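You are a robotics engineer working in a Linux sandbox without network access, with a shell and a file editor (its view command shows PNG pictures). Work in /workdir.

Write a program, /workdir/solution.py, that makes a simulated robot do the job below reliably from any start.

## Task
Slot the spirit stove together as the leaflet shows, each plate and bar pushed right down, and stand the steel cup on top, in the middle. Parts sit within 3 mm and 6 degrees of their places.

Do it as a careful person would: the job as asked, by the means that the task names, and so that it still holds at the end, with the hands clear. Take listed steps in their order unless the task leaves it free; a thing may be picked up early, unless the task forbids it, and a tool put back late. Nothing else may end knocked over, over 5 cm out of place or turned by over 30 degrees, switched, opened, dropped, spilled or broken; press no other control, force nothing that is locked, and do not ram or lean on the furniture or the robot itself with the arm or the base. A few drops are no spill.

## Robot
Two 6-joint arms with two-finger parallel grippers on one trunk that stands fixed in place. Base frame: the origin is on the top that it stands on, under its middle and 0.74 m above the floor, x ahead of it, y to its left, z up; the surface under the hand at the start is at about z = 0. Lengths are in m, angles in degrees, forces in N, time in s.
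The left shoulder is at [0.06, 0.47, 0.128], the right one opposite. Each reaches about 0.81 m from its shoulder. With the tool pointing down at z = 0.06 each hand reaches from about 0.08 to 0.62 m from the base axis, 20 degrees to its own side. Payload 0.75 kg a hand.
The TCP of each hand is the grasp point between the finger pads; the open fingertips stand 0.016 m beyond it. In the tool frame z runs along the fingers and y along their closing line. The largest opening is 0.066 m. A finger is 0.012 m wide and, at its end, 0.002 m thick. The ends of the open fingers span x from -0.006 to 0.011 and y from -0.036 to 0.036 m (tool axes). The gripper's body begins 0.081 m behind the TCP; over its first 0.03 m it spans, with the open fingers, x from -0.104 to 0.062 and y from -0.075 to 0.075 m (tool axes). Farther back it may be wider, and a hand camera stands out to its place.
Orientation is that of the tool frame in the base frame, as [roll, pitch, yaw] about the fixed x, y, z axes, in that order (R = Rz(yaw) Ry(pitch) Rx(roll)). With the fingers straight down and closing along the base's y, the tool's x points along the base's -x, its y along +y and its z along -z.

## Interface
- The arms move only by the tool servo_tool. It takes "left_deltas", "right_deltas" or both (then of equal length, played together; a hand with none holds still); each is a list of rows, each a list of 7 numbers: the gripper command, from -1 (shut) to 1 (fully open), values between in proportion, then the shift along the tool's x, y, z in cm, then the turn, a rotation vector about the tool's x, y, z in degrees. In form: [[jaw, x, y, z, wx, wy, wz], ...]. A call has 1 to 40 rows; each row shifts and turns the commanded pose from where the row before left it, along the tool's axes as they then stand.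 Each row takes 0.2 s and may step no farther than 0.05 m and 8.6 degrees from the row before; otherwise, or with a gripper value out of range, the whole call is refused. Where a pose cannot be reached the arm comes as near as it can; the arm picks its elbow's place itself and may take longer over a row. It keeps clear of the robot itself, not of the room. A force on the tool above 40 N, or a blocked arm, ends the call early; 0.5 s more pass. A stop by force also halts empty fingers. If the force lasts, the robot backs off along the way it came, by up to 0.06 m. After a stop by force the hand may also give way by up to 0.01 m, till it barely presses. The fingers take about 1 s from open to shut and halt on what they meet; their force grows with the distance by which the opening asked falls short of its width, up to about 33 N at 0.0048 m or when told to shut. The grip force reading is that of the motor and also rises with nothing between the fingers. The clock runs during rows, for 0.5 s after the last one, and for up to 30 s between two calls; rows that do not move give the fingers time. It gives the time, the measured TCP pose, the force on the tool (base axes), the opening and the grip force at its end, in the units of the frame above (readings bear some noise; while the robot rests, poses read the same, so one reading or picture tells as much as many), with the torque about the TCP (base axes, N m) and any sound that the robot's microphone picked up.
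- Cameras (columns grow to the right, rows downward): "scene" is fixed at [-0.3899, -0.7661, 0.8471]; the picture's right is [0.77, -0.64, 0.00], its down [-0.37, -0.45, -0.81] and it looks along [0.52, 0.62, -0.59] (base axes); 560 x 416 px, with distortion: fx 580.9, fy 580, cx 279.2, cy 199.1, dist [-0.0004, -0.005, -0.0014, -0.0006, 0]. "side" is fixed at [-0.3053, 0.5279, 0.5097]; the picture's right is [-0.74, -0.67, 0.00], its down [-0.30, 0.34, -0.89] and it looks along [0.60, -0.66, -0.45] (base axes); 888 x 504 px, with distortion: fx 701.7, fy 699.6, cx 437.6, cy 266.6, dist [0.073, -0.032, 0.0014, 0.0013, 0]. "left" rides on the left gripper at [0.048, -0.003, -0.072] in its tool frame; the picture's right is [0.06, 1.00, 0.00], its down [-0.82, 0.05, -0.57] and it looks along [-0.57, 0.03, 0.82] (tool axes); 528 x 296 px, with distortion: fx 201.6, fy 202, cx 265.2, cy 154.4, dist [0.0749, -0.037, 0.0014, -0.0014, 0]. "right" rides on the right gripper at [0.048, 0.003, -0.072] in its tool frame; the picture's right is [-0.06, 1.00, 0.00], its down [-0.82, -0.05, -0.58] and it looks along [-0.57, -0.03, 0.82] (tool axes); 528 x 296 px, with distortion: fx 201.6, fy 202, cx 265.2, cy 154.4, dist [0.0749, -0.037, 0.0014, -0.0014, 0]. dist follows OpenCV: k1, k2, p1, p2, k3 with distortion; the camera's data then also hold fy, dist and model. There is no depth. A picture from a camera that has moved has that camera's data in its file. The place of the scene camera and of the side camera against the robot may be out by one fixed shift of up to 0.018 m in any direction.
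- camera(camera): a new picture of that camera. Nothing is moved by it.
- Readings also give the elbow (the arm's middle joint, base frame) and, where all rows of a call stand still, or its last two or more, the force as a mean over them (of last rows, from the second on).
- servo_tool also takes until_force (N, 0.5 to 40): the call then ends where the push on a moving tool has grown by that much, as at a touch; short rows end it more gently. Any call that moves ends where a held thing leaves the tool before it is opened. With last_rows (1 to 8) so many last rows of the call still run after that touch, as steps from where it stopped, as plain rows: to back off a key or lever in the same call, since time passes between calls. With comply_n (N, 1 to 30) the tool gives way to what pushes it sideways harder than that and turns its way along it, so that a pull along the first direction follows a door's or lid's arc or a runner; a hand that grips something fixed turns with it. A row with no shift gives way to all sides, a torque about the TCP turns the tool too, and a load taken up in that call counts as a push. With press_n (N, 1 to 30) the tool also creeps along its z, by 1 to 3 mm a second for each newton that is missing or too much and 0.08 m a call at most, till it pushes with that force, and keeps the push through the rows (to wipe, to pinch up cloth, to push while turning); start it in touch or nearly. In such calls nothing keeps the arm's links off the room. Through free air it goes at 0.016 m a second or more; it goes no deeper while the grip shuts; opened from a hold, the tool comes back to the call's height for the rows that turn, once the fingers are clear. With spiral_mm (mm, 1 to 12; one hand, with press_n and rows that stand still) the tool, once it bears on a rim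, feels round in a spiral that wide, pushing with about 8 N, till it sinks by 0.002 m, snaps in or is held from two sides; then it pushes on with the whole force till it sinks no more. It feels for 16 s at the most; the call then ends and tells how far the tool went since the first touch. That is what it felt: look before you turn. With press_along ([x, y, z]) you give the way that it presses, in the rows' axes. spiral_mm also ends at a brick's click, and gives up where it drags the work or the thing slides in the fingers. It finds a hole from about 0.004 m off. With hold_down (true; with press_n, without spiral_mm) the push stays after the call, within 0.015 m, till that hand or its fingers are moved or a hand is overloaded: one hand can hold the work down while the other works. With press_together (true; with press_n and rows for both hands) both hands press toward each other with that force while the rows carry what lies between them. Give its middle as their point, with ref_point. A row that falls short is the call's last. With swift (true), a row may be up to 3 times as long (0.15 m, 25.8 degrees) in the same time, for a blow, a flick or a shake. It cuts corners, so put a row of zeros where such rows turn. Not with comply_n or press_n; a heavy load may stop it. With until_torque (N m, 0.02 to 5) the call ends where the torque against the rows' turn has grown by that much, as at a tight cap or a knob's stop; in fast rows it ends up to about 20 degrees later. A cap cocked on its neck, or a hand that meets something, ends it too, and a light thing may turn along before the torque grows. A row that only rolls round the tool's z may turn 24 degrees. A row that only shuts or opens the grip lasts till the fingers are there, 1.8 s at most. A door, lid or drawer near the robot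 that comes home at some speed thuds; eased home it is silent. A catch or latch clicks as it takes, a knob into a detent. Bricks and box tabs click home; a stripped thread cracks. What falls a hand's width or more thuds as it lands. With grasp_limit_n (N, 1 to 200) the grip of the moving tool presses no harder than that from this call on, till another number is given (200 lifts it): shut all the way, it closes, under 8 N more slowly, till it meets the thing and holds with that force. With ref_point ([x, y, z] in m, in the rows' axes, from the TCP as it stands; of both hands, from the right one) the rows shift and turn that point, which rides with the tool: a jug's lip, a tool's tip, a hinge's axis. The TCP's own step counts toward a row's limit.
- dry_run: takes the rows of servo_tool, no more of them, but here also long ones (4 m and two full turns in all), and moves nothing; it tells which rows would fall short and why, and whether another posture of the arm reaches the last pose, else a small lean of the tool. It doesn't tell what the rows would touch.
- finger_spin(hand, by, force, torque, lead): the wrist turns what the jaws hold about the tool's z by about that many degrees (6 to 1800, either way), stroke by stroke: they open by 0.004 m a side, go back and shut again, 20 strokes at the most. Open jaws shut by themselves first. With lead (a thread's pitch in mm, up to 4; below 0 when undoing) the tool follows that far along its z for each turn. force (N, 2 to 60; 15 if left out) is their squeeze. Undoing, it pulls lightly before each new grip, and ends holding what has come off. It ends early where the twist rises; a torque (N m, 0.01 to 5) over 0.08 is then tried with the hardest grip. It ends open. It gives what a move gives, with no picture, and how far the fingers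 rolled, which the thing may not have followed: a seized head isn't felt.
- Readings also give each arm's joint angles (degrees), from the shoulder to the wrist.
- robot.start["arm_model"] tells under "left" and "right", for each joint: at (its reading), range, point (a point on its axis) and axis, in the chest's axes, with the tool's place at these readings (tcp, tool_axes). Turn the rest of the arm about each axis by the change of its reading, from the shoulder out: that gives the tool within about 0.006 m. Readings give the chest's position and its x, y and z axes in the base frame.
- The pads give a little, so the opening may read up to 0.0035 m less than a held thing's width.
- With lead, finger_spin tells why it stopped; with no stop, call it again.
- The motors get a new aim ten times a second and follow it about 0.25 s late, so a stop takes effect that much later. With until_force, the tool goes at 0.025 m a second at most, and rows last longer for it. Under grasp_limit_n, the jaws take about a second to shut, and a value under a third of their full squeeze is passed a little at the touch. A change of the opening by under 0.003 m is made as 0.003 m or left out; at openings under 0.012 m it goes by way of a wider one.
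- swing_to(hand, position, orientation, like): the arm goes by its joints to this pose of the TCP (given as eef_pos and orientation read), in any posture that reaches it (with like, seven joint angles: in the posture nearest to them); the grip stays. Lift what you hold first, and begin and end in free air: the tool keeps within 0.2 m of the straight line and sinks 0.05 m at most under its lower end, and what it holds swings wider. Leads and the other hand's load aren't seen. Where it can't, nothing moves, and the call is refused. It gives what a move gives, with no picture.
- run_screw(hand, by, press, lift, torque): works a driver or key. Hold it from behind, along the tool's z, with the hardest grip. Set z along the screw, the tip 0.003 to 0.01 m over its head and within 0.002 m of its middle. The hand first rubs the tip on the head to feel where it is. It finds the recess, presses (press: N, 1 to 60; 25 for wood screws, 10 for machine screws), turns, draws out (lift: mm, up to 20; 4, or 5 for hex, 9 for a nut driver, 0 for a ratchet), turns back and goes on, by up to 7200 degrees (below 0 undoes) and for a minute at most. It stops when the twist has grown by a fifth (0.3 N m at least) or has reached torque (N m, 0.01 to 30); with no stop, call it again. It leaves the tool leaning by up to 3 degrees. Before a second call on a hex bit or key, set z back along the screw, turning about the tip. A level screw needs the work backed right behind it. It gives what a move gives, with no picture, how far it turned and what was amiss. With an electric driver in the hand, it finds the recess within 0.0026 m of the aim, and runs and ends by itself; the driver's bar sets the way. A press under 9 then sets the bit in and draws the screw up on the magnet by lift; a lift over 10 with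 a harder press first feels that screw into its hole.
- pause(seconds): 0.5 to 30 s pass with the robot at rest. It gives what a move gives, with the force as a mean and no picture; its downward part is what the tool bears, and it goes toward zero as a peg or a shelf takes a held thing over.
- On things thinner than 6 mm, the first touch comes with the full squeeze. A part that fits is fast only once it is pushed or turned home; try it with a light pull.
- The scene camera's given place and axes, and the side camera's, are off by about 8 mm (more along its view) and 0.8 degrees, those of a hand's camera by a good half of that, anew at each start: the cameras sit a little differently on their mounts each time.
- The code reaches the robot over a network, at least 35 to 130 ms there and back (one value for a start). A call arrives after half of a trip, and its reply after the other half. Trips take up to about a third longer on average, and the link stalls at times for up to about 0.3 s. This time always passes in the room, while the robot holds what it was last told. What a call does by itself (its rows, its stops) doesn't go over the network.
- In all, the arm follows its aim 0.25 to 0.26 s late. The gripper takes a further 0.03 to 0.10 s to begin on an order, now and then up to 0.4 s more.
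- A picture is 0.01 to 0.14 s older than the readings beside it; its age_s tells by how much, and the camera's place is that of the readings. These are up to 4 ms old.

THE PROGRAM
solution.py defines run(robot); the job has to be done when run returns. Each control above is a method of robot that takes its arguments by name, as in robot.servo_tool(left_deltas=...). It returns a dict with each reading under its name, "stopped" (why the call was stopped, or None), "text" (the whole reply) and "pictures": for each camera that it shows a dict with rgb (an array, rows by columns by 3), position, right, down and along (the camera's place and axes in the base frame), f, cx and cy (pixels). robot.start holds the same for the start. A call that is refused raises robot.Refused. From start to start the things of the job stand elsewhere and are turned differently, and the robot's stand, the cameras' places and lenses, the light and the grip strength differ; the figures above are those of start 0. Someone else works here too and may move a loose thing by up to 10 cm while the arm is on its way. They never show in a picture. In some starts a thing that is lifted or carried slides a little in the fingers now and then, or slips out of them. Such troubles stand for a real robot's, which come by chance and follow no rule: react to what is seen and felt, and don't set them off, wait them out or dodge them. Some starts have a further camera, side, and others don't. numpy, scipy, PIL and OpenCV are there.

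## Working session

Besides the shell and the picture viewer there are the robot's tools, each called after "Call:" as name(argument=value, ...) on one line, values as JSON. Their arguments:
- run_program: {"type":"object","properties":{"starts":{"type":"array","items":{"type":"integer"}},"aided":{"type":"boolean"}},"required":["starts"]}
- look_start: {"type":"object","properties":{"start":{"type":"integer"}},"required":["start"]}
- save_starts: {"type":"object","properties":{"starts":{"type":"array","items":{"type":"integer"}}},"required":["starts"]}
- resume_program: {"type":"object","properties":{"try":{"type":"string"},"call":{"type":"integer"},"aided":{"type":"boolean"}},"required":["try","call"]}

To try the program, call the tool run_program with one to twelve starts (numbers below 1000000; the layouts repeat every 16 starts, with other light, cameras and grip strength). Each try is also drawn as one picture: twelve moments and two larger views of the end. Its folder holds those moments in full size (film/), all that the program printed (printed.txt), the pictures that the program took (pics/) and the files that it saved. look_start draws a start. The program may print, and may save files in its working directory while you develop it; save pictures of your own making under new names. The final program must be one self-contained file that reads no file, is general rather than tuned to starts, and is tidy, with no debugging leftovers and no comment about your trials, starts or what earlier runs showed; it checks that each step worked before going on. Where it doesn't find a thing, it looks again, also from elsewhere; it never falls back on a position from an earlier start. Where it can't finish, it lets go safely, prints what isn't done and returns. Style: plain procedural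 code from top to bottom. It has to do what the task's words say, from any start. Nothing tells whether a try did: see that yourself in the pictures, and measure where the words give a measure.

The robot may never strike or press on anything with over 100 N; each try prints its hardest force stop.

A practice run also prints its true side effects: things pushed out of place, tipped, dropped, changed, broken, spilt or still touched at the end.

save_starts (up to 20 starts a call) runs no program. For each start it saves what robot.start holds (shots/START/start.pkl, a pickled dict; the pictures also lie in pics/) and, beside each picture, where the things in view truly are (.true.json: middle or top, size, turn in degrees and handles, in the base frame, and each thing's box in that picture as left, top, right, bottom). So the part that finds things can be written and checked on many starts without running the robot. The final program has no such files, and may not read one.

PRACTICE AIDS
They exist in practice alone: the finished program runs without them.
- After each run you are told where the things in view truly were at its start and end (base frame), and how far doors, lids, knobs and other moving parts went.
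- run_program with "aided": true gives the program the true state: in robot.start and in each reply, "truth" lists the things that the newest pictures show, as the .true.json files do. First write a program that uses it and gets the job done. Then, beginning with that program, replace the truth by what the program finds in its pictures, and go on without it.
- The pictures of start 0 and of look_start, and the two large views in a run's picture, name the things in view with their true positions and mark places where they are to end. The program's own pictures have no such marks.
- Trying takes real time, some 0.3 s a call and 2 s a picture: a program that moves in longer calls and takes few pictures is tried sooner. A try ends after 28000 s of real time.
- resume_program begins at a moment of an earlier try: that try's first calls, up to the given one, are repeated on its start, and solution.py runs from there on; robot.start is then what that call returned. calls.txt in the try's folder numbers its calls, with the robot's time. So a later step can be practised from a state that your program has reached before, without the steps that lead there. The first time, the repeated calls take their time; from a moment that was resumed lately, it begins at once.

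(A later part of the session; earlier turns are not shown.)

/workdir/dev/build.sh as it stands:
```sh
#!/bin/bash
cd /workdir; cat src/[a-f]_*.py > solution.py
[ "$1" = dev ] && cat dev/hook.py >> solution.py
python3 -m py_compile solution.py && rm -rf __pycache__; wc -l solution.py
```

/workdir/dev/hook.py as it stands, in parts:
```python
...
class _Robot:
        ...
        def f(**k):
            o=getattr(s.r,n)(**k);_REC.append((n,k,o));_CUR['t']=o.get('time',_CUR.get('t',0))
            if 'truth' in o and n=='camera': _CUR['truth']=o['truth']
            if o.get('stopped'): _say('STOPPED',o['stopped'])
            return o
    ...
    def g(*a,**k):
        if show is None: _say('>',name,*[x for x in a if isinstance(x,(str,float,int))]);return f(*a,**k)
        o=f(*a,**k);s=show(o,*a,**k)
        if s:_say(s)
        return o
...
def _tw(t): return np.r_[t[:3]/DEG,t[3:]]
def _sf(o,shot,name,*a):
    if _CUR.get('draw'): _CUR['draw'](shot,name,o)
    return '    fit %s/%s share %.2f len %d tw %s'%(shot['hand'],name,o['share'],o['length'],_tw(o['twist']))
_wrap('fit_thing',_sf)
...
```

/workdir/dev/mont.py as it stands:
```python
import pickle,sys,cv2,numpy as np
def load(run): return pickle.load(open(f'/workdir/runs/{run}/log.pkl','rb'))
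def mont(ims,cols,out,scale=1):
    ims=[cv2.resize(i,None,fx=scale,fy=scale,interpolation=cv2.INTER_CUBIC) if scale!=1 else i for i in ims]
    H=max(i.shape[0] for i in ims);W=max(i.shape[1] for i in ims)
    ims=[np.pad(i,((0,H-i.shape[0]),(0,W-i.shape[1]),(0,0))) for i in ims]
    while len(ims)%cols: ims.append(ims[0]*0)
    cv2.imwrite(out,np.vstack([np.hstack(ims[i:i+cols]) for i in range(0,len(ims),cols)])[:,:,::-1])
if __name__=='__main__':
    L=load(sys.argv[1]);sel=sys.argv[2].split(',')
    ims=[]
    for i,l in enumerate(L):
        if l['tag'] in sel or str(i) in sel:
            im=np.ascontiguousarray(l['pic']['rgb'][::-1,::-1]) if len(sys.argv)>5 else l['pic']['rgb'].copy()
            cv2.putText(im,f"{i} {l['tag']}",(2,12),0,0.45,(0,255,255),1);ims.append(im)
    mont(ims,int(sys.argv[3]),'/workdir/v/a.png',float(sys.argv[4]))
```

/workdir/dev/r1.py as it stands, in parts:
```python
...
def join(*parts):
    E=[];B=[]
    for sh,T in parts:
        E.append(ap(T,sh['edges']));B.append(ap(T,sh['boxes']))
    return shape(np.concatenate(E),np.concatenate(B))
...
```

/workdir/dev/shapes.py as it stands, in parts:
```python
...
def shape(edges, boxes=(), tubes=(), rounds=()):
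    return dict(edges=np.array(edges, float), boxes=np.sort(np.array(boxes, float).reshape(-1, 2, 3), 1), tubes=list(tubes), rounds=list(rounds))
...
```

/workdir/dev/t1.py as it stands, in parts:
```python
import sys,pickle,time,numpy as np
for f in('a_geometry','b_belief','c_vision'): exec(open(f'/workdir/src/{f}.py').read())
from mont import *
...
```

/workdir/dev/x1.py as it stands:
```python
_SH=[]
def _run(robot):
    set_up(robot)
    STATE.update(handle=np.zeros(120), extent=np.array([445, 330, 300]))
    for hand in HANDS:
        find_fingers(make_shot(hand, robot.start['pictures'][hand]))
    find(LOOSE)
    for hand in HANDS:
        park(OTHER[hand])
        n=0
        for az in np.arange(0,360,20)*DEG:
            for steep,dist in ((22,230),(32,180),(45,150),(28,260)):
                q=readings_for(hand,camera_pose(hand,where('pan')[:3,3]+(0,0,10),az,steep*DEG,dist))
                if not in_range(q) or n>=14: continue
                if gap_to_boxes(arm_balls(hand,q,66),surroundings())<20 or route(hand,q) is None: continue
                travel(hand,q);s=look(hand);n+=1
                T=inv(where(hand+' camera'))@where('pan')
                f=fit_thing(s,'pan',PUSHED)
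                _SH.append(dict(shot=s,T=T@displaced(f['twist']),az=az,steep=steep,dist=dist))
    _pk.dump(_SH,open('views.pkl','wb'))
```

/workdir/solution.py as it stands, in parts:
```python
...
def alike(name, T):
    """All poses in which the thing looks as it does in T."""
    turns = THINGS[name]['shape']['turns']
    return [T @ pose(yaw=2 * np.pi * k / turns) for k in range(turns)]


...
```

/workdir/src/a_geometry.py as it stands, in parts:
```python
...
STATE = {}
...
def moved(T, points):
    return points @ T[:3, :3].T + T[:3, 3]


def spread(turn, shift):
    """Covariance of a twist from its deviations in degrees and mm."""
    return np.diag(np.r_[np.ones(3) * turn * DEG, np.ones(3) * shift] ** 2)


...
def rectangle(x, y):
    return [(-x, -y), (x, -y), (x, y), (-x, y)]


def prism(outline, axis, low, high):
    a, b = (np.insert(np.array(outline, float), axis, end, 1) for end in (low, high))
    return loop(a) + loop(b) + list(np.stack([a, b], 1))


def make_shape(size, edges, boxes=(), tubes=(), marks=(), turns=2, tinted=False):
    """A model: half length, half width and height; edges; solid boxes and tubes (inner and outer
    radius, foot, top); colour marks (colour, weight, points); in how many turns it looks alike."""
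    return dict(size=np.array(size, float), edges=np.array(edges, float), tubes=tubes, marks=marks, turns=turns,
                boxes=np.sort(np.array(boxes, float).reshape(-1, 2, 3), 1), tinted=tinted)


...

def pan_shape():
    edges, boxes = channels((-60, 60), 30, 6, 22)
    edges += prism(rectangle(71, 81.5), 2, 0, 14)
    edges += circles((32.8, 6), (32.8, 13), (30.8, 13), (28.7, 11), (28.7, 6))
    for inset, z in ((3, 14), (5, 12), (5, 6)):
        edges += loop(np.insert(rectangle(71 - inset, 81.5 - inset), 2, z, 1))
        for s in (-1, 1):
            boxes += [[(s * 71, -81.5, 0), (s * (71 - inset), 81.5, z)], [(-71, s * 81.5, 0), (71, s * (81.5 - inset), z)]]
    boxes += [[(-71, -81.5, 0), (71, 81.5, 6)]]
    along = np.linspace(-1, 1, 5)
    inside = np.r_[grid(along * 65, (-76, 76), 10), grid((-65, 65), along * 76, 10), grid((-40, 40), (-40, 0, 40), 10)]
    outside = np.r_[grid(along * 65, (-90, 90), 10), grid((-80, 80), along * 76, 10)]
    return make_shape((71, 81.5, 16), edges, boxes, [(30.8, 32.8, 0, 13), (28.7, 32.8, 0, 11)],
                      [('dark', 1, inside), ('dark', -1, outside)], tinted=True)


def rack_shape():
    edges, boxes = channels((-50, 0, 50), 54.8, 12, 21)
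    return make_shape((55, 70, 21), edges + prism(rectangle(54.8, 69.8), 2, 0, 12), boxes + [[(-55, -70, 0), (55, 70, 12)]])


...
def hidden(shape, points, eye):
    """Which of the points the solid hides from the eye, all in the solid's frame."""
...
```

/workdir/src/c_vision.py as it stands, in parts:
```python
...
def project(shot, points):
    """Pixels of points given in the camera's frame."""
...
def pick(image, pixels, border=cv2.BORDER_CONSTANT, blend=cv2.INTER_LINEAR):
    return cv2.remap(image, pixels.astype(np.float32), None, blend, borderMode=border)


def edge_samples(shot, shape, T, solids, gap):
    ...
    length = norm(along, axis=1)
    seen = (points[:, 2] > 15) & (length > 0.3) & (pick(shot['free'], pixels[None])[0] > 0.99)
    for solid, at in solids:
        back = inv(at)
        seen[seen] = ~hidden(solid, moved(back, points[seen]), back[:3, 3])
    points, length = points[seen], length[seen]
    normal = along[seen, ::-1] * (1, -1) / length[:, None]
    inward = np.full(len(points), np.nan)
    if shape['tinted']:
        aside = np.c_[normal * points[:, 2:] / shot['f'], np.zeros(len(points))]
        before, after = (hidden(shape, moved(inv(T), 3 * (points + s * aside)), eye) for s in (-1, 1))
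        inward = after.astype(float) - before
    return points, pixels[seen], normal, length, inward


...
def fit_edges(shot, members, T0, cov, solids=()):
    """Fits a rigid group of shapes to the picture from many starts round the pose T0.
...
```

```bash
cd /workdir && export OMP_NUM_THREADS=1 OPENBLAS_NUM_THREADS=1; grep -E "detect|cal" runs/010_start0/log.txt; grep "fit .*/pan" runs/010_start0/log.txt | tail -28 | cut -c1-100; C=$(grep "fit .*/pan" runs/010_start0/log.txt | tail -28 | awk '{print $1}' | sed -n '1p;6p;17p' | paste -sd,); RAW=1 N=6 python3 dev/replay.py 10 $C pan
```

```text
 20   23.2 detect pan True [255.2  -1.1 -20.5]
 20   23.2 detect first rack True [218.  197.8 -16.9]
 20   23.2 detect second rack True [ 219.8 -245.  -174.6]
 20   23.2 detect burner True [492.6 195.4  -0.1]
 20   23.2 detect flame ring True [399.8  50.5  -0. ]
 20   23.2 detect cup True [ 459.6 -228.6   -0. ]
106  130.6 cal [('left', array([ 1.1,  0. , -0.8, -5.7,  1.8, -0.4,  0. ,  0.2, -0.4, -0.1, -1.7,  0. ])), ('right', array([ 0.7, -1.8,  0.6, -4.4, -1.3, -0.2,  0. ,  0. ,  0.3, -2. , -1.1,  0. ]))] cpu 14.093290297
 24   37.3     fit left/pan share 0.68 len 4198 tw [ 0.6 -0.6 -0.1 -8.3 -4.8 -4.7]
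 27   40.4     fit left/pan share 0.68 len 3929 tw [ 0.7 -0.7  0.  -8.9 -3.4 -6.8]
 30   43.6     fit left/pan share 0.60 len 3517 tw [  0.9  -0.6   0.  -11.9   0.5 -10.5]
 33   46.4     fit left/pan share 0.67 len 3588 tw [  1.   -0.5   0.1 -10.4  -1.2  -8.7]
 36   49.4     fit left/pan share 0.68 len 3007 tw [  1.   -0.3  -0.  -11.2   0.5 -10.2]
 39   58.1     fit left/pan share 0.68 len 3945 tw [  1.3  -0.3  -0.4 -10.2   2.  -11.3]
 42   61.5     fit left/pan share 0.53 len 2761 tw [  1.5   0.2  -0.7 -13.1   5.6 -13.6]
 45   64.2     fit left/pan share 0.55 len 3331 tw [  1.3   0.2  -0.6 -11.1   3.  -11.6]
 48   67.0     fit left/pan share 0.64 len 3851 tw [ 1.1 -0.2 -0.4 -8.5  0.5 -9.4]
 51   70.2     fit left/pan share 0.53 len 2904 tw [  1.2   0.3  -0.9 -10.7   2.6  -9.2]
 54   72.9     fit left/pan share 0.58 len 3518 tw [ 1.1 -0.1 -0.7 -8.7  0.9 -8.3]
 57   75.6     fit left/pan share 0.66 len 3667 tw [ 1.  -0.3 -0.4 -7.3 -0.7 -7.5]
 60   78.8     fit left/pan share 0.54 len 2715 tw [ 1.2  0.1 -0.7 -9.   3.1 -8.9]
 63   81.7     fit left/pan share 0.65 len 4123 tw [ 1.  -0.2 -0.7 -7.3 -0.9 -5.6]
 67   91.4     fit right/pan share 0.66 len 3878 tw [-0.  -0.5  0.5  3.6  4.   9.2]
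 70   94.3     fit right/pan share 0.65 len 3822 tw [ 0.1 -0.5  0.5  3.   3.6  8.4]
 73   97.9     fit right/pan share 0.59 len 2652 tw [ 0.2 -0.8  0.5  3.3  4.9  6.8]
 76  101.0     fit right/pan share 0.61 len 3433 tw [ 0.1 -0.6  0.5  1.6  3.1  6.5]
 79  103.8     fit right/pan share 0.69 len 3842 tw [ 0.1 -0.5  0.4  1.8  2.9  7. ]
 82  106.9     fit right/pan share 0.57 len 2512 tw [ 0.3 -0.9  0.6  4.2  5.   6. ]
 85  110.1     fit right/pan share 0.70 len 3890 tw [ 0.4 -0.2  0.5 -0.9  2.8  6.6]
 88  112.9     fit right/pan share 0.72 len 3857 tw [ 0.3 -0.4  0.3  0.8  2.6  6.6]
 91  116.0     fit right/pan share 0.63 len 2534 tw [ 0.4 -0.3  0.3 -0.6  2.3  3.4]
 94  119.0     fit right/pan share 0.70 len 4048 tw [ 0.2 -0.5 -0.4  0.7  1.4  5.3]
 97  121.8     fit right/pan share 0.74 len 3696 tw [ 0.3 -0.3 -0.1  0.5  2.2  6.3]
100  124.9     fit right/pan share 0.65 len 2582 tw [ 0.  -0.1 -0.4  0.3  0.8  1.4]
103  127.8     fit right/pan share 0.62 len 3529 tw [ 0.3  0.1 -0.5 -1.8  2.3  5.4]
106  130.6     fit right/pan share 0.73 len 3883 tw [ 0.3 -0.1 -0.3 -0.4  2.3  6.3]
6 overlays
```

View /workdir/v/a.png

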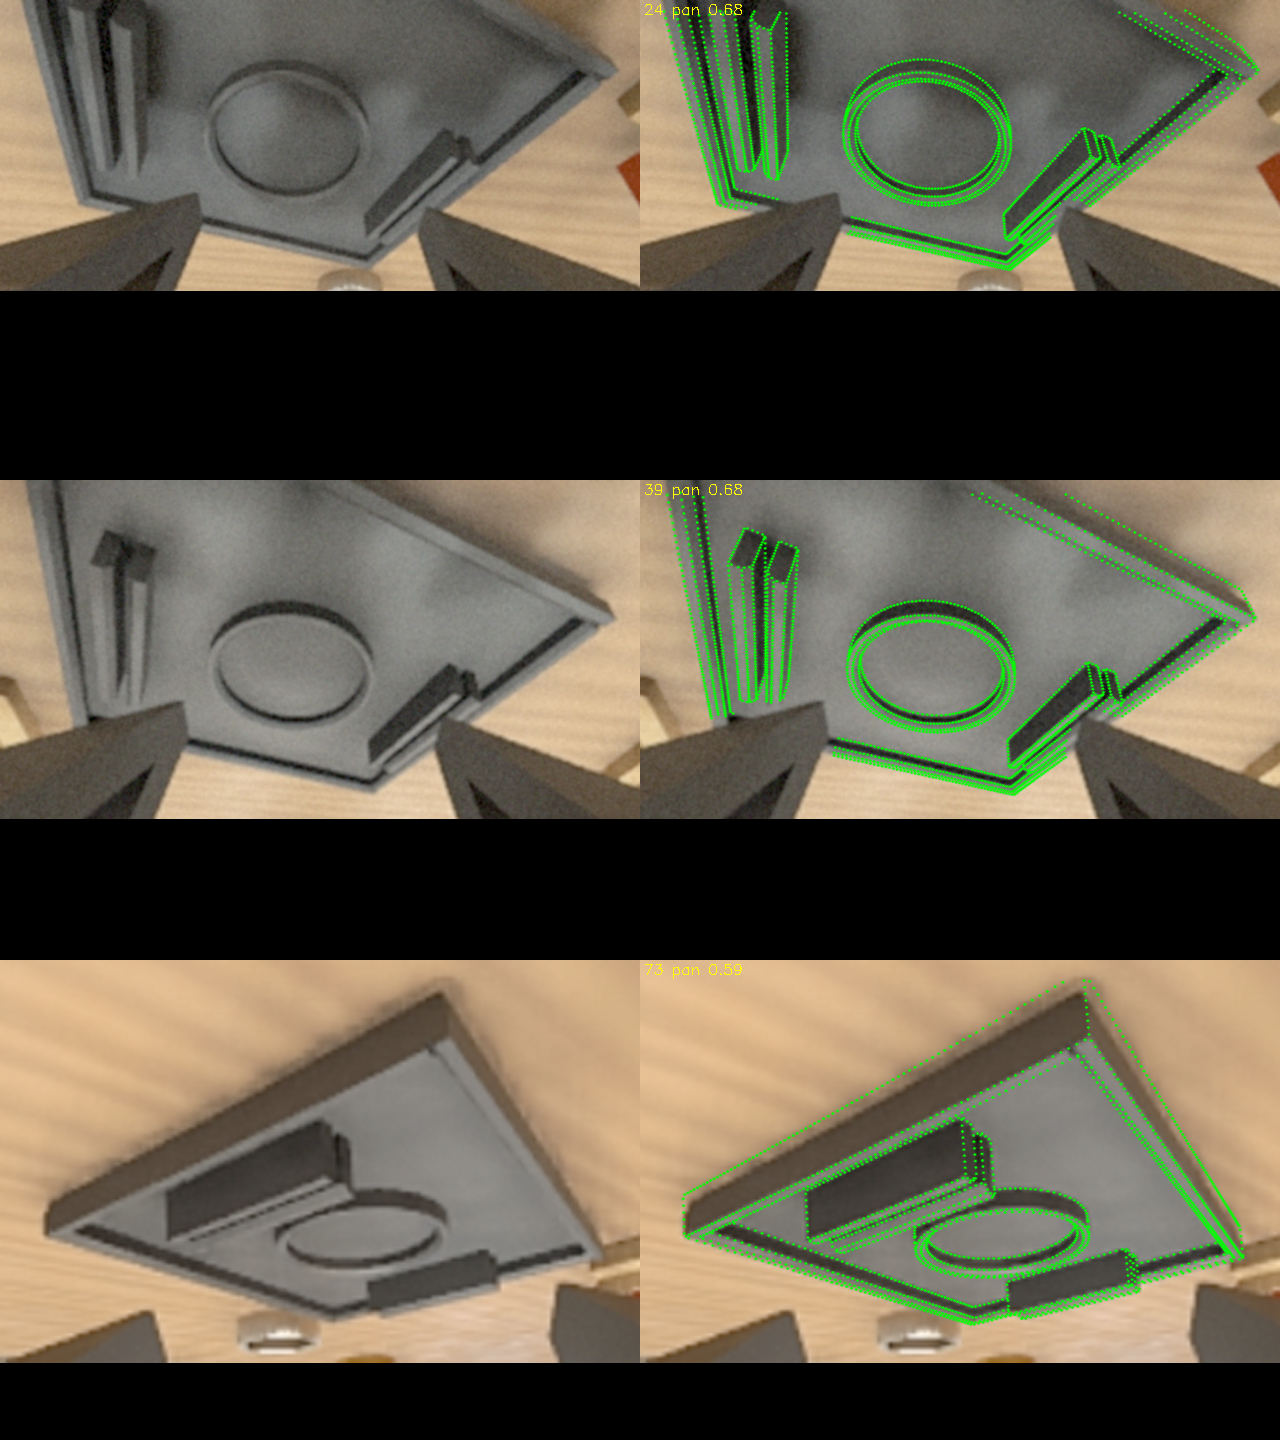

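```bash
cd /workdir && export OMP_NUM_THREADS=1 OPENBLAS_NUM_THREADS=1; cat > dev/t3.py <<'EOF'
import pickle,numpy as np
src=''.join(open(f'/workdir/src/{f}.py').read() for f in('a_geometry','b_belief','c_vision'))
exec(src)
V=pickle.load(open('/workdir/runs/010_start0/views.pkl','rb'))
a=src.index('def pan_shape');b=src.index('def rack_shape');ps=src[a:b]
for zb in (0,1,2,2.5,3,3.5,4):
    exec(ps.replace('prism(rectangle(71, 81.5), 2, 0, 14)',f'prism(rectangle(71, 81.5), 2, {zb}, 14)').replace('81.5, 0), (',f'81.5, {zb}), ('))
    sh=pan_shape()
    r=[fit_edges(v['shot'],[(sh,np.eye(4))],v['T'],spread(0.3,1)) for v in V[5:28:2]]
    print(zb,np.mean([f['share'] for f in r]).round(4),np.mean([f['twist'][3:] for f in r],0).round(2))
EOF
python3 dev/t3.py
```

```text
0 0.6424 [-0.06 -0.1   0.05]
1 0.6424 [-0.05 -0.11  0.06]
2 0.6412 [-0.05 -0.1   0.05]
2.5 0.6415 [-0.05 -0.1   0.03]
3 0.6427 [-0.06 -0.1   0.03]
3.5 0.6442 [-0.06 -0.11  0.04]
4 0.6453 [-0.06 -0.11  0.05]
```

```bash
cd /workdir && export OMP_NUM_THREADS=1 OPENBLAS_NUM_THREADS=1; cat > dev/t4.py <<'EOF'
import pickle,numpy as np,sys
sys.path.insert(0,'/workdir/dev')
from mont import mont
exec(''.join(open(f'/workdir/src/{f}.py').read() for f in('a_geometry','b_belief','c_vision')))
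V=pickle.load(open('/workdir/runs/010_start0/views.pkl','rb'))
ims=[]
zs=np.arange(20,-8,-0.125)
for v in V:
    if v['steep']>0.5: continue
    T=v['T'];eye=inv(T)[:3,3]
    for ax,h,l in((0,71,81.5),(1,81.5,71)):
        if abs(eye[ax])<h+70: continue
        u=np.arange(-90,90,0.4)
        P=np.zeros((len(zs),len(u),3));P[...,ax]=np.sign(eye[ax])*h;P[...,1-ax]=u;P[...,2]=zs[:,None]
        im=pick(v['shot']['rgb'].astype(np.float32),project(v['shot'],moved(T,P)),blend=cv2.INTER_CUBIC)
        prof=im[:,100:350].mean(1);g=np.abs(np.diff(prof.mean(1)))
        k=[i for i in range(1,len(g)-1) if g[i]>g[i-1] and g[i]>=g[i+1] and g[i]>0.25]
        print(ax,[(round(float(zs[i]-0.06),1),round(float(g[i]),1)) for i in k])
        im=(255*np.clip(im/255,0,1)**0.7).astype(np.uint8)
        for z in(0,3,6,14): im[int((20-z)*8),:30]=(0,255,0)
        ims.append(im)
mont(ims[:12],3,'/workdir/v/a.png')
EOF
python3 dev/t4.py
```

```text
Traceback (most recent call last):
  File "/workdir/dev/t4.py", line 22, in <module>
    mont(ims[:12],3,'/workdir/v/a.png')
    ~~~~^^^^^^^^^^^^^^^^^^^^^^^^^^^^^^^
  File "/workdir/dev/mont.py", line 5, in mont
    H=max(i.shape[0] for i in ims);W=max(i.shape[1] for i in ims)
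ValueError: max() iterable argument is empty
```

View /workdir/v/a.png

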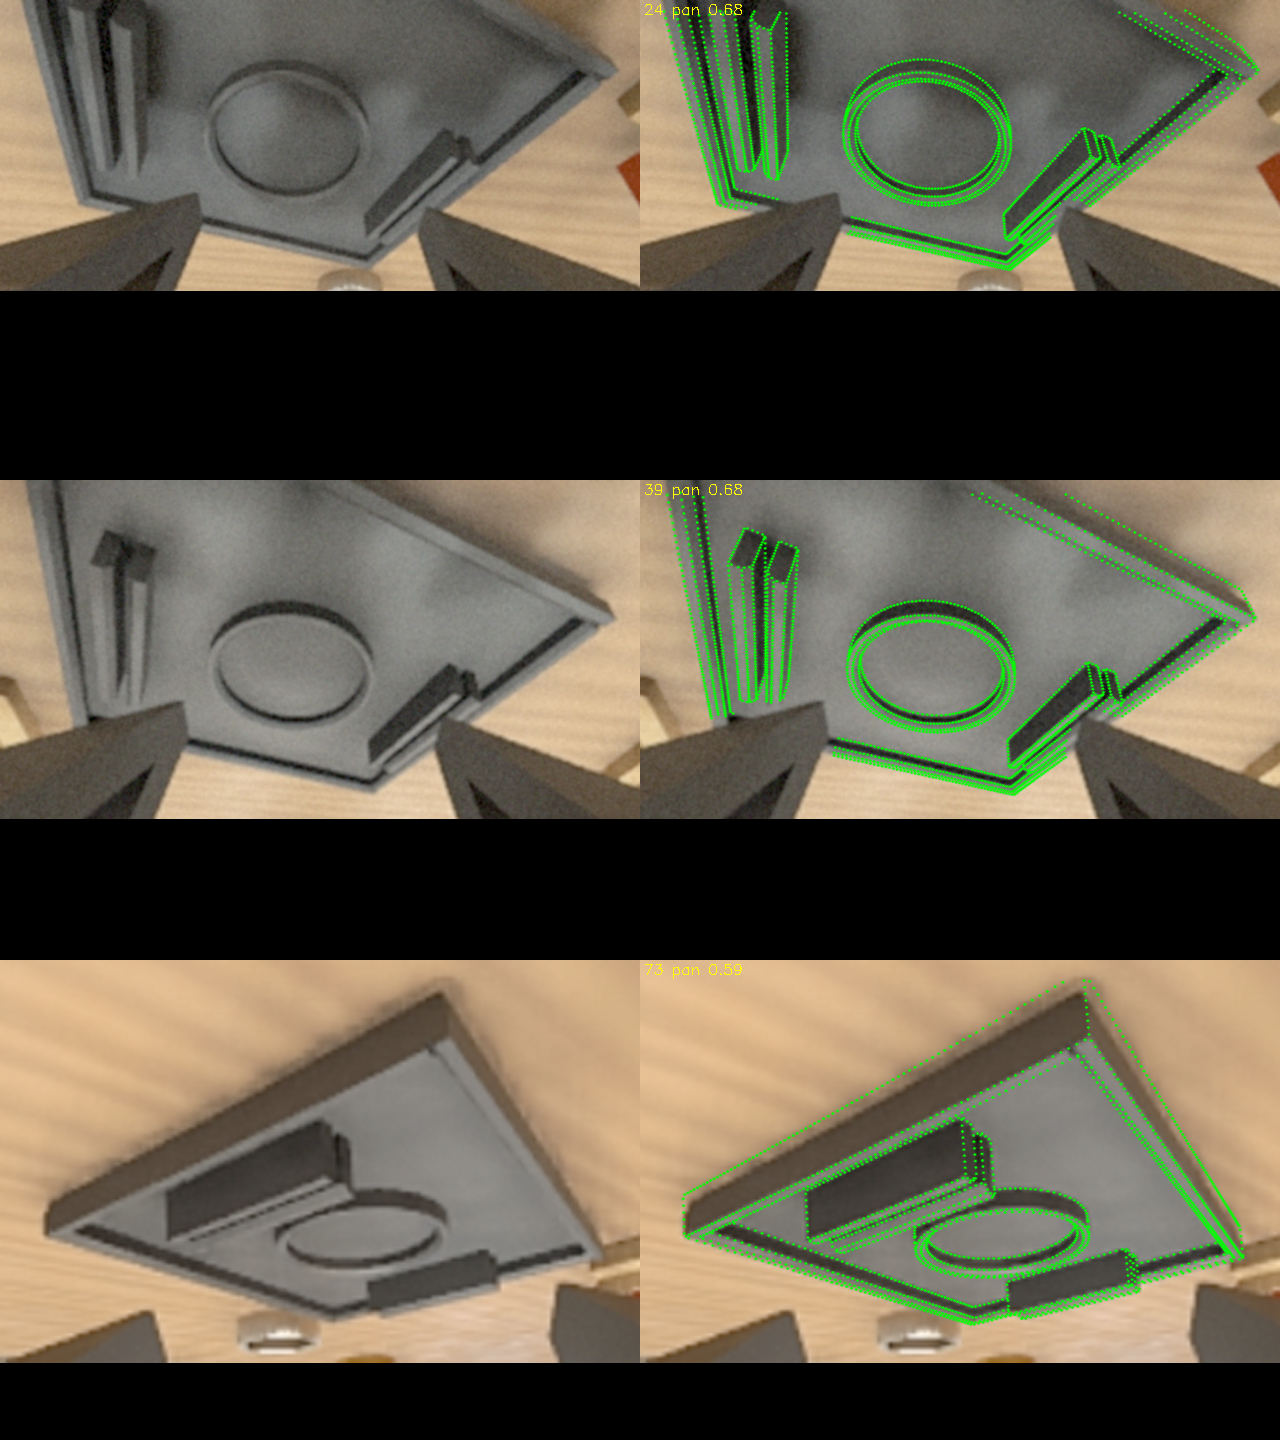

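```bash
cd /workdir && export OMP_NUM_THREADS=1 OPENBLAS_NUM_THREADS=1; sed -i "s/v\['steep'\]>0.5/v['steep']>30/" dev/t4.py; python3 dev/t4.py
```

```text
0 [(17.1, 0.4), (13.9, 3.7), (13.7, 3.7), (3.8, 1.8), (-1.1, 1.3), (-5.3, 0.5), (-5.7, 0.5), (-5.9, 0.5), (-6.2, 0.5), (-6.6, 0.5), (-6.8, 0.5), (-7.4, 0.4)]
1 [(18.7, 1.4), (18.3, 1.4), (16.7, 2.7), (13.7, 4.8), (11.4, 0.3), (3.6, 2.3), (0.2, 1.0), (-0.9, 1.0), (-2.4, 0.8), (-4.4, 0.6), (-4.8, 0.6)]
1 [(17.3, 1.8), (13.6, 3.7), (3.9, 2.4), (-1.3, 0.8), (-1.6, 0.8), (-2.4, 0.7), (-2.9, 0.6), (-3.3, 0.6), (-3.6, 0.6), (-5.1, 0.5), (-5.9, 0.5), (-6.2, 0.5)]
1 [(16.9, 2.9), (16.7, 2.9), (13.8, 4.1), (5.4, 0.5), (3.4, 3.7), (-0.1, 1.2), (-0.6, 1.2)]
1 [(19.4, 1.6), (16.8, 1.2), (16.6, 1.2), (13.7, 3.1), (6.1, 0.4), (3.6, 3.4), (-0.1, 0.7), (-0.6, 0.7), (-0.9, 0.7), (-1.3, 0.8), (-1.6, 0.7), (-1.9, 0.7), (-3.3, 0.5), (-3.7, 0.5), (-3.9, 0.5), (-4.3, 0.5), (-4.7, 0.5), (-4.9, 0.4)]
1 [(17.1, 2.2), (13.9, 3.9), (5.7, 0.4), (3.4, 3.3), (0.1, 1.3), (-1.2, 1.1), (-1.6, 1.1), (-5.7, 0.3), (-5.9, 0.3)]
1 [(16.9, 2.3), (13.8, 4.3), (11.7, 0.3), (5.8, 0.3), (3.3, 2.5), (0.4, 1.5), (-1.3, 1.3), (-1.6, 1.2), (-4.9, 0.4), (-6.7, 0.3), (-7.1, 0.3)]
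```

```bash
cd /workdir && export OMP_NUM_THREADS=1 OPENBLAS_NUM_THREADS=1; python3 - <<'EOF'
import re
p='src/a_geometry.py';s=open(p).read()
s=s.replace('''def make_shape(size, edges, boxes=(), tubes=(), marks=(), turns=2, tinted=False):
    """A model: half length, half width and height; edges; solid boxes and tubes (inner and outer
    radius, foot, top); colour marks (colour, weight, points); in how many turns it looks alike."""
    return dict(size=np.array(size, float), edges=np.array(edges, float), tubes=tubes, marks=marks, turns=turns,
                boxes=np.sort(np.array(boxes, float).reshape(-1, 2, 3), 1), tinted=tinted)''','''def make_shape(size, edges, boxes=(), tubes=(), marks=(), turns=2, grey=None):
    """A model: half length, half width and height; edges; solid boxes and tubes (inner and outer radius,
    foot, top); colour marks (colour, weight, points); in how many turns it looks alike; its grey part."""
    return dict(size=np.array(size, float), edges=np.array(edges, float), tubes=tubes, marks=marks, turns=turns,
                boxes=np.sort(np.array(boxes, float).reshape(-1, 2, 3), 1), grey=grey)''')
s=s.replace('''    edges += prism(rectangle(71, 81.5), 2, 0, 14)
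''','''    top = make_shape((0, 0, 0), [], boxes + [[(-71.15, -81.65, 13.7), (71.15, 81.65, 14.3)]])
    edges += prism(rectangle(71, 81.5), 2, 3.8, 14)
''')
s=s.replace("[[(s * 71, -81.5, 0), (s * (71 - inset), 81.5, z)], [(-71, s * 81.5, 0), (71, s * (81.5 - inset), z)]]","[[(s * 71, -81.5, 4), (s * (71 - inset), 81.5, z)], [(-71, s * 81.5, 4), (71, s * (81.5 - inset), z)]]")
s=s.replace("boxes += [[(-71, -81.5, 0), (71, 81.5, 6)]]","boxes += [[(-71, -81.5, 3.8), (71, 81.5, 6)]]")
s=s.replace("[(30.8, 32.8, 0, 13), (28.7, 32.8, 0, 11)]","[(30.8, 32.8, 5, 13), (28.7, 32.8, 5, 11)]")
s=s.replace("('dark', -1, outside)], tinted=True)","('dark', -1, outside)], grey=top)")
open(p,'w').write(s)
p='src/c_vision.py';s=open(p).read()
s=s.replace("if shape['tinted']:","if shape['grey']:").replace("(hidden(shape, moved(inv(T), 3 * (points + s * aside)), eye)","(hidden(shape['grey'], moved(inv(T), 3 * (points + s * aside)), eye)")
open(p,'w').write(s)
p='dev/hook.py';s=open(p).read()
s=s.replace('''    return '    fit %s/%s share %.2f len %d tw %s'%(shot['hand'],name,o['share'],o['length'],_tw(o['twist']))''','''    if not o['length']: return
    c=o['change']@STATE['cov']@o['change'].T;x=o['twist'];nis=x@inv(c+inv(o['info']+1e-6*np.eye(6)))@x
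    return '    fit %s/%s share %.2f len %d tw %s sd %s nis %.0f'%(shot['hand'],name,o['share'],o['length'],_tw(x),_tw(np.sqrt(np.diag(c))),nis)''')
open(p,'w').write(s)
EOF
dev/build.sh dev; cat dev/x1.py | sed 's/_pk.dump.*/pass/' >> solution.py;  SRC=1 V=1 python3 dev/replay.py 10 | grep -E "fit|detect|DIV" | cut -c1-170
```

```text
1322 solution.py
 20   23.2     fit right/pan share 0.69 len 2175 tw [ 0.1  4.  -1.7  0.  -0.5 -2.7] sd [ 3.3  2.2 40.1 83.3 83.5 22. ] nis 4
 20   23.2     fit right/pan share 0.30 len 2560 tw [ 0.4 -3.4 -2.6  1.8  1.2  1.6] sd [ 3.3  2.2 40.1 83.3 83.5 22.1] nis 2
 20   23.2     fit left/pan share 0.34 len 2141 tw [  5.6  -0.3   1.7  -2.2 -13.  -13.7] sd [ 3.1  2.4 40.1 82.8 83.9 19.6] nis 5
 20   23.2     fit left/pan share 0.21 len 2482 tw [-0.6 -1.3  6.4 -1.5  7.   9.9] sd [ 2.2  3.2 40.1 83.6 82.2  9.8] nis 1
 20   23.2 detect pan True [258.7   0.1 -20.6]
 20   23.2     fit right/first rack share 0.21 len 1661 tw [ 0.3 -0.1 -0.6  5.3 -5.2  0.2] sd [ 0.3  0.4 40.1 81.2 80.3  0.7] nis 1
 20   23.2     fit right/first rack share 0.52 len 2111 tw [-0.4  0.4 -0.7 -5.   0.5  4.2] sd [ 0.2  0.4 40.1 80.4 80.3  1.8] nis 5
 20   23.2     fit right/first rack share 0.63 len 1409 tw [ 0.2 -0.3  1.3 -6.3  6.3  0.1] sd [ 0.3  0.4 40.1 82.  80.3  0.6] nis 0
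 20   23.2     fit left/first rack share 0.52 len 2219 tw [ 4.5 -1.8 -2.7  8.9  5.5 -5.5] sd [ 2.8  2.6 40.1 82.8 83.2 12.4] nis 4
 20   23.2 detect first rack True [220.8 199.  -16.7]
 20   23.2     fit right/second rack share 0.67 len 2286 tw [ 0.5 -0.7 -0.7  0.5 -1.8  6. ] sd [ 0.2  0.3 40.1 80.3 80.3  1.3] nis 22
 20   23.2     fit left/second rack share 0.23 len 2675 tw [  2.1  -6.9   5.6  -8.2   2.3 -17.2] sd [ 2.2  3.2 40.1 83.6 82.1  9.1] nis 8
 20   23.2     fit left/second rack share 0.24 len 2922 tw [ 0.2 -1.2 -8.2 -6.5 -8.1 11.2] sd [ 2.3  3.2 40.1 83.5 82.3  9.9] nis 2
 20   23.2     fit left/second rack share 0.21 len 2057 tw [-1.3 -0.3  0.6  1.1 15.4 -6.1] sd [ 2.9  2.5 40.1 82.8 83.1 11.5] nis 0
 20   23.2 detect second rack True [ 221.6 -244.5 -174.7]
 20   23.2     fit left/burner share 0.55 len 402 tw [ 2.7 -1.4  0.  -0.9  2.9  5.8] sd [ 2.8  2.9 40.1 83.  83.7 22.2] nis 2
 20   23.2     fit left/burner share 0.61 len 301 tw [  3.2   1.2   0.   15.1  -1.9 -22.3] sd [ 2.9  2.7 40.1 82.9 84.3 22.5] nis 2
 20   23.2     fit left/burner share 0.62 len 276 tw [ 2.7 -0.5  0.  -0.8  3.7 -7.6] sd [ 3.   2.4 40.1 82.6 85.3 23.6] nis 1
 20   23.2     fit right/burner share 0.71 len 482 tw [ 0.1  0.1 -0.   1.   4.  -1.4] sd [ 0.5  0.4 40.1 81.9 80.5  6.3] nis 0
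 20   23.2 detect burner True [495.  194.8  -0.1]
 20   23.2     fit right/flame ring share 0.76 len 331 tw [ 0.1  0.  -0.  -1.   0.6 -0.9] sd [ 0.3  0.3 40.1 80.9 80.3  1.6] nis 0
 20   23.2     fit right/flame ring share 0.80 len 256 tw [-0.   0.  -0.  -0.5  0.1 -0.4] sd [ 0.2  0.3 40.1 80.9 80.3  1.1] nis 0
 20   23.2     fit left/flame ring share 0.74 len 265 tw [  2.1  -1.6   0.    5.9  -2.8 -10.7] sd [ 2.8  2.9 40.1 83.5 83.2 22.8] nis 1
 20   23.2     fit left/flame ring share 0.67 len 124 tw [ -1.7  -1.9   0.  -16.8   6.8  21.1] sd [ 3.   2.4 40.1 83.3 84.4 24.8] nis 1
 20   23.2 detect flame ring True [401.7  50.1   0. ]
 20   23.2     fit right/cup share 0.71 len 350 tw [-0.  -0.2 -0.   0.4 -0.6 -0.2] sd [ 0.3  0.3 40.  80.2 80.4  2.2] nis 0
 20   23.2     fit right/cup share 0.72 len 286 tw [ 0.1  0.1 -0.   1.   0.4 -1. ] sd [ 0.2  0.3 40.  80.2 80.5  1.4] nis 0
 20   23.2     fit right/cup share 0.35 len 382 tw [-0.  -0.  -0.  -1.7  2.3  0.1] sd [ 0.2  0.3 40.  80.5 80.2  1.4] nis 0
 20   23.2     fit right/cup share 0.26 len 372 tw [ 0.  -0.1 -0.  -1.9  6.3 -0.2] sd [ 0.2  0.3 40.  80.5 80.2  1.4] nis 0
 20   23.2 detect cup True [ 460.8 -229.1   -0. ]
 20   23.2     fit left/pan share 0.48 len 1093 tw [  3.   -1.5  -1.   23.3  31.1 -13.4] sd [ 2.7  2.8  3.  26.7 24.1 22.9] nis 4
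 20   23.2     fit left/first rack share 0.44 len 2069 tw [-0.4  0.2 -0.3 -0.4 -1.8 -2.9] sd [0.5 0.5 0.4 1.2 1.2 2.8] nis 5
 20   23.2     fit left/second rack share 0.61 len 985 tw [-0.3  0.2 -3.1 -2.8 -1.1 -1.6] sd [0.4 0.6 0.3 1.5 1.2 1.6] nis 72
 20   23.2     fit left/burner share 0.58 len 297 tw [ 0.   0.1 -0.   8.9  0.2 -0.1] sd [ 0.2  0.4 40.   2.7  4.4  2.6] nis 8
 20   23.2     fit left/flame ring share 0.62 len 125 tw [-0.  -0.1 -0.   1.9 -2.   0.2] sd [ 0.2  0.3 40.   1.5  1.   1.3] nis 6
 20   23.2     fit left/pan share 0.57 len 2254 tw [ 0.7 -0.6  0.  -1.1  1.6 -5.7] sd [0.3 0.4 0.3 2.  3.1 2.8] nis 9
 20   23.2     fit left/first rack share 0.47 len 2044 tw [ 0.2 -0.1  1.1 -3.7 -1.4  0.2] sd [0.2 0.2 0.3 0.7 0.8 1.1] nis 26
 20   23.2     fit left/second rack share 0.68 len 560 tw [ 0.1  0.1  0.9  2.  -1.2  0.1] sd [0.1 0.2 0.3 0.7 0.6 0.5] nis 22
 20   23.2     fit left/burner share 0.56 len 334 tw [ 0.  -0.1 -0.   2.1  0.9  0.2] sd [ 0.1  0.2 40.   1.1  0.7  0.9] nis 5
 20   23.2     fit left/pan share 0.63 len 527 tw [-0.  -0.1 -0.1 -1.5 -0.2  0.1] sd [0.2 0.3 0.2 1.4 1.3 1.2] nis 1
 20   23.2     fit left/first rack share 0.21 len 65 tw [-0.  -0.   0.5 -1.3  0.7  0. ] sd [0.1 0.2 0.2 0.6 0.4 0.9] nis 6
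 20   23.2     fit left/burner share 0.54 len 397 tw [ 0.  -0.1 -0.   1.7 -0.5  1. ] sd [ 0.2  0.2 40.   0.8  0.7  1.3] nis 7
 20   23.2     fit left/flame ring share 0.73 len 261 tw [-0.  -0.1  0.1 -2.7  0.9  0.4] sd [ 0.2  0.2 40.   0.6  0.6  0.8] nis 20
 20   23.2     fit left/cup share 0.67 len 274 tw [ 0.1 -0.1  0.1  4.9 -3.3  0. ] sd [ 0.2  0.2 40.   1.1  0.9  1.1] nis 22
 20   23.2     fit right/pan share 0.69 len 2180 tw [ 0.1  0.1  0.1  0.3 -0.4 -0. ] sd [0.3 0.3 0.3 1.7 1.6 1.1] nis 1
 20   23.2     fit right/first rack share 0.63 len 1408 tw [ 0.1 -0.  -0.4  1.   0.2  0.2] sd [0.1 0.2 0.2 0.5 0.3 0.5] nis 4
 20   23.2     fit right/second rack share 0.68 len 2289 tw [ 0.1 -0.2  1.9 -1.   2.1  1.4] sd [0.1 0.2 0.2 0.5 0.5 0.6] nis 66
 20   23.2     fit right/cup share 0.68 len 241 tw [ 0.   0.1 -0.1 -2.5  4.8 -0.6] sd [ 0.1  0.1 40.   0.6  0.8  0.6] nis 36
 20   23.2     fit right/pan share 0.69 len 1541 tw [ 0.3  0.2  0.1  0.9 -0.9  1.8] sd [0.2 0.2 0.2 1.2 1.2 0.8] nis 11
 20   23.2     fit right/first rack share 0.12 len 107 tw [ 0. -0.  0. -3. -2. -0.] sd [0.1 0.2 0.2 0.4 0.3 0.6] nis 28
 20   23.2     fit right/second rack share 0.69 len 1102 tw [ 0.1 -0.   0.   0.4  0.2  1.5] sd [0.1 0.1 0.1 0.5 0.3 0.6] nis 4
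 20   23.2     fit right/flame ring share 0.79 len 257 tw [-0.   0.   0.1 -1.6  0.5 -0.1] sd [ 0.1  0.1 40.   0.3  0.4  0.4] nis 15
 20   23.2     fit right/cup share 0.69 len 287 tw [ 0.   0.  -0.  -0.1 -0.1 -0.2] sd [ 0.1  0.1 40.   0.7  0.4  0.6] nis 0
 20   23.2     fit right/burner share 0.71 len 481 tw [ 0.  -0.  -0.  -2.1  0.9  0.1] sd [ 0.2  0.2 40.   1.5  1.2  1.4] nis 2
 20   23.2     fit right/flame ring share 0.75 len 334 tw [ 0.  -0.   0.   1.5 -0.1 -0.1] sd [ 0.1  0.2 40.   0.5  0.5  0.5] nis 9
 20   23.2     fit right/cup share 0.69 len 349 tw [ 0.  -0.   0.   0.2 -1.4 -0.2] sd [ 0.1  0.1 40.1  0.7  0.4  0.7] nis 7
 24   37.3     fit left/pan share 0.68 len 4206 tw [ 0.4 -0.7 -0.1 -7.1 -5.1 -1.5] sd [0.4 0.5 0.4 2.4 1.9 2.7] nis 41
 27   40.4     fit left/pan share 0.68 len 3936 tw [ 0.5 -0.7 -0.  -7.3 -4.  -3.1] sd [0.5 0.6 0.4 2.5 2.  3. ] nis 40
 30   43.6     fit left/pan share 0.60 len 3527 tw [ 0.5 -0.7 -0.1 -9.2 -1.6 -5.8] sd [0.6 0.8 0.4 3.  2.3 4.1] nis 33
 33   46.4     fit left/pan share 0.67 len 3595 tw [ 0.7 -0.7  0.  -8.4 -2.4 -4.4] sd [0.6 0.7 0.4 2.5 2.  3.4] nis 38
 36   49.4     fit left/pan share 0.68 len 3007 tw [ 0.7 -0.5 -0.1 -8.7 -1.2 -5.5] sd [0.6 0.7 0.3 2.3 2.1 3.5] nis 31
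 39   58.1     fit left/pan share 0.69 len 3956 tw [ 1.1 -0.7 -0.3 -7.8  1.  -7.1] sd [0.6 0.6 0.3 1.7 1.9 3.3] nis 29
 42   61.5     fit left/pan share 0.60 len 2769 tw [  1.4  -0.2  -0.3 -10.6   3.5 -10.3] sd [0.7 0.6 0.5 2.4 3.2 4.5] nis 40
 45   64.2     fit left/pan share 0.62 len 3336 tw [ 1.2 -0.3 -0.4 -9.   2.  -8.1] sd [0.6 0.6 0.4 2.  2.6 3.6] nis 34
 48   67.0     fit left/pan share 0.67 len 3855 tw [ 1.1 -0.6 -0.3 -6.6  0.1 -5.8] sd [0.6 0.6 0.4 1.7 1.8 2.9] nis 26
 51   70.2     fit left/pan share 0.62 len 2926 tw [ 1.3 -0.2 -0.7 -9.2  1.9 -7.2] sd [0.7 0.6 0.5 2.6 3.1 3.9] nis 26
 54   72.9     fit left/pan share 0.62 len 3528 tw [ 1.2 -0.5 -0.5 -7.1  0.7 -5.8] sd [0.6 0.6 0.5 1.9 2.4 3.1] nis 26
 57   75.6     fit left/pan share 0.68 len 3677 tw [ 0.9 -0.7 -0.3 -5.9 -0.7 -4.4] sd [0.5 0.6 0.4 1.7 1.6 2.6] nis 22
 60   78.8     fit left/pan share 0.64 len 2716 tw [ 1.2 -0.3 -0.5 -8.   2.2 -7.3] sd [0.7 0.5 0.5 2.4 3.2 3.8] nis 29
 63   81.7     fit left/pan share 0.67 len 4187 tw [ 1.1 -0.5 -0.6 -6.4 -0.7 -3.6] sd [0.6 0.5 0.5 2.  2.  2.5] nis 20
 67   91.4     fit right/pan share 0.68 len 3894 tw [ 0.3 -0.6  0.6  1.9  4.   9.5] sd [0.3 0.4 0.4 1.7 1.  1.4] nis 53
 70   94.3     fit right/pan share 0.68 len 3828 tw [ 0.3 -0.6  0.6  1.4  3.5  8.4] sd [0.3 0.3 0.4 1.6 1.1 1.1] nis 59
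 73   97.9     fit right/pan share 0.73 len 2659 tw [ 0.2 -0.7  0.8  0.2  4.4  5.7] sd [0.4 0.4 0.6 3.  2.1 1.9] nis 13
 76  101.0     fit right/pan share 0.67 len 3448 tw [ 0.2 -0.6  0.7 -0.3  2.9  5.9] sd [0.3 0.3 0.5 2.1 1.4 1.1] nis 31
 79  103.8     fit right/pan share 0.71 len 3846 tw [ 0.3 -0.5  0.5  0.4  2.6  6.8] sd [0.3 0.3 0.4 1.4 1.5 0.9] nis 55
 82  106.9     fit right/pan share 0.72 len 2504 tw [ 0.3 -0.8  0.8  1.7  4.5  5.3] sd [0.3 0.4 0.5 2.5 1.8 1.7] nis 13
 85  110.1     fit right/pan share 0.73 len 3908 tw [ 0.3 -0.3  0.6 -2.   2.1  5.1] sd [0.5 0.3 0.5 2.  2.3 1.7] nis 19
 88  112.9     fit right/pan share 0.74 len 3866 tw [ 0.4 -0.4  0.4 -0.4  2.1  6. ] sd [0.5 0.3 0.4 1.4 1.9 1. ] nis 43
 91  116.0     fit right/pan share 0.73 len 2535 tw [ 0.2 -0.4  0.5 -1.8  1.2  1.7] sd [0.4 0.3 0.5 2.7 2.1 2. ] nis 3
 94  119.0     fit right/pan share 0.73 len 4125 tw [ 0.1 -0.5 -0.2 -0.7  0.8  4. ] sd [0.4 0.6 0.5 2.5 1.5 1.1] nis 26
 97  121.8     fit right/pan share 0.74 len 3703 tw [ 0.4 -0.3  0.  -0.7  1.7  5.7] sd [0.5 0.5 0.4 1.7 1.7 1. ] nis 46
100  124.9     fit right/pan share 0.73 len 2584 tw [-0.1 -0.1 -0.3 -0.8 -0.3 -0. ] sd [0.4 0.6 0.5 2.9 1.5 1.5] nis 4
103  127.8     fit right/pan share 0.67 len 3537 tw [ 0.3  0.  -0.4 -2.3  1.8  4.6] sd [0.4 0.6 0.5 2.2 1.4 1.4] nis 25
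106  130.6     fit right/pan share 0.75 len 3891 tw [ 0.4 -0.1 -0.1 -1.3  1.9  6. ] sd [0.4 0.6 0.4 1.9 1.2 1.1] nis 42
```

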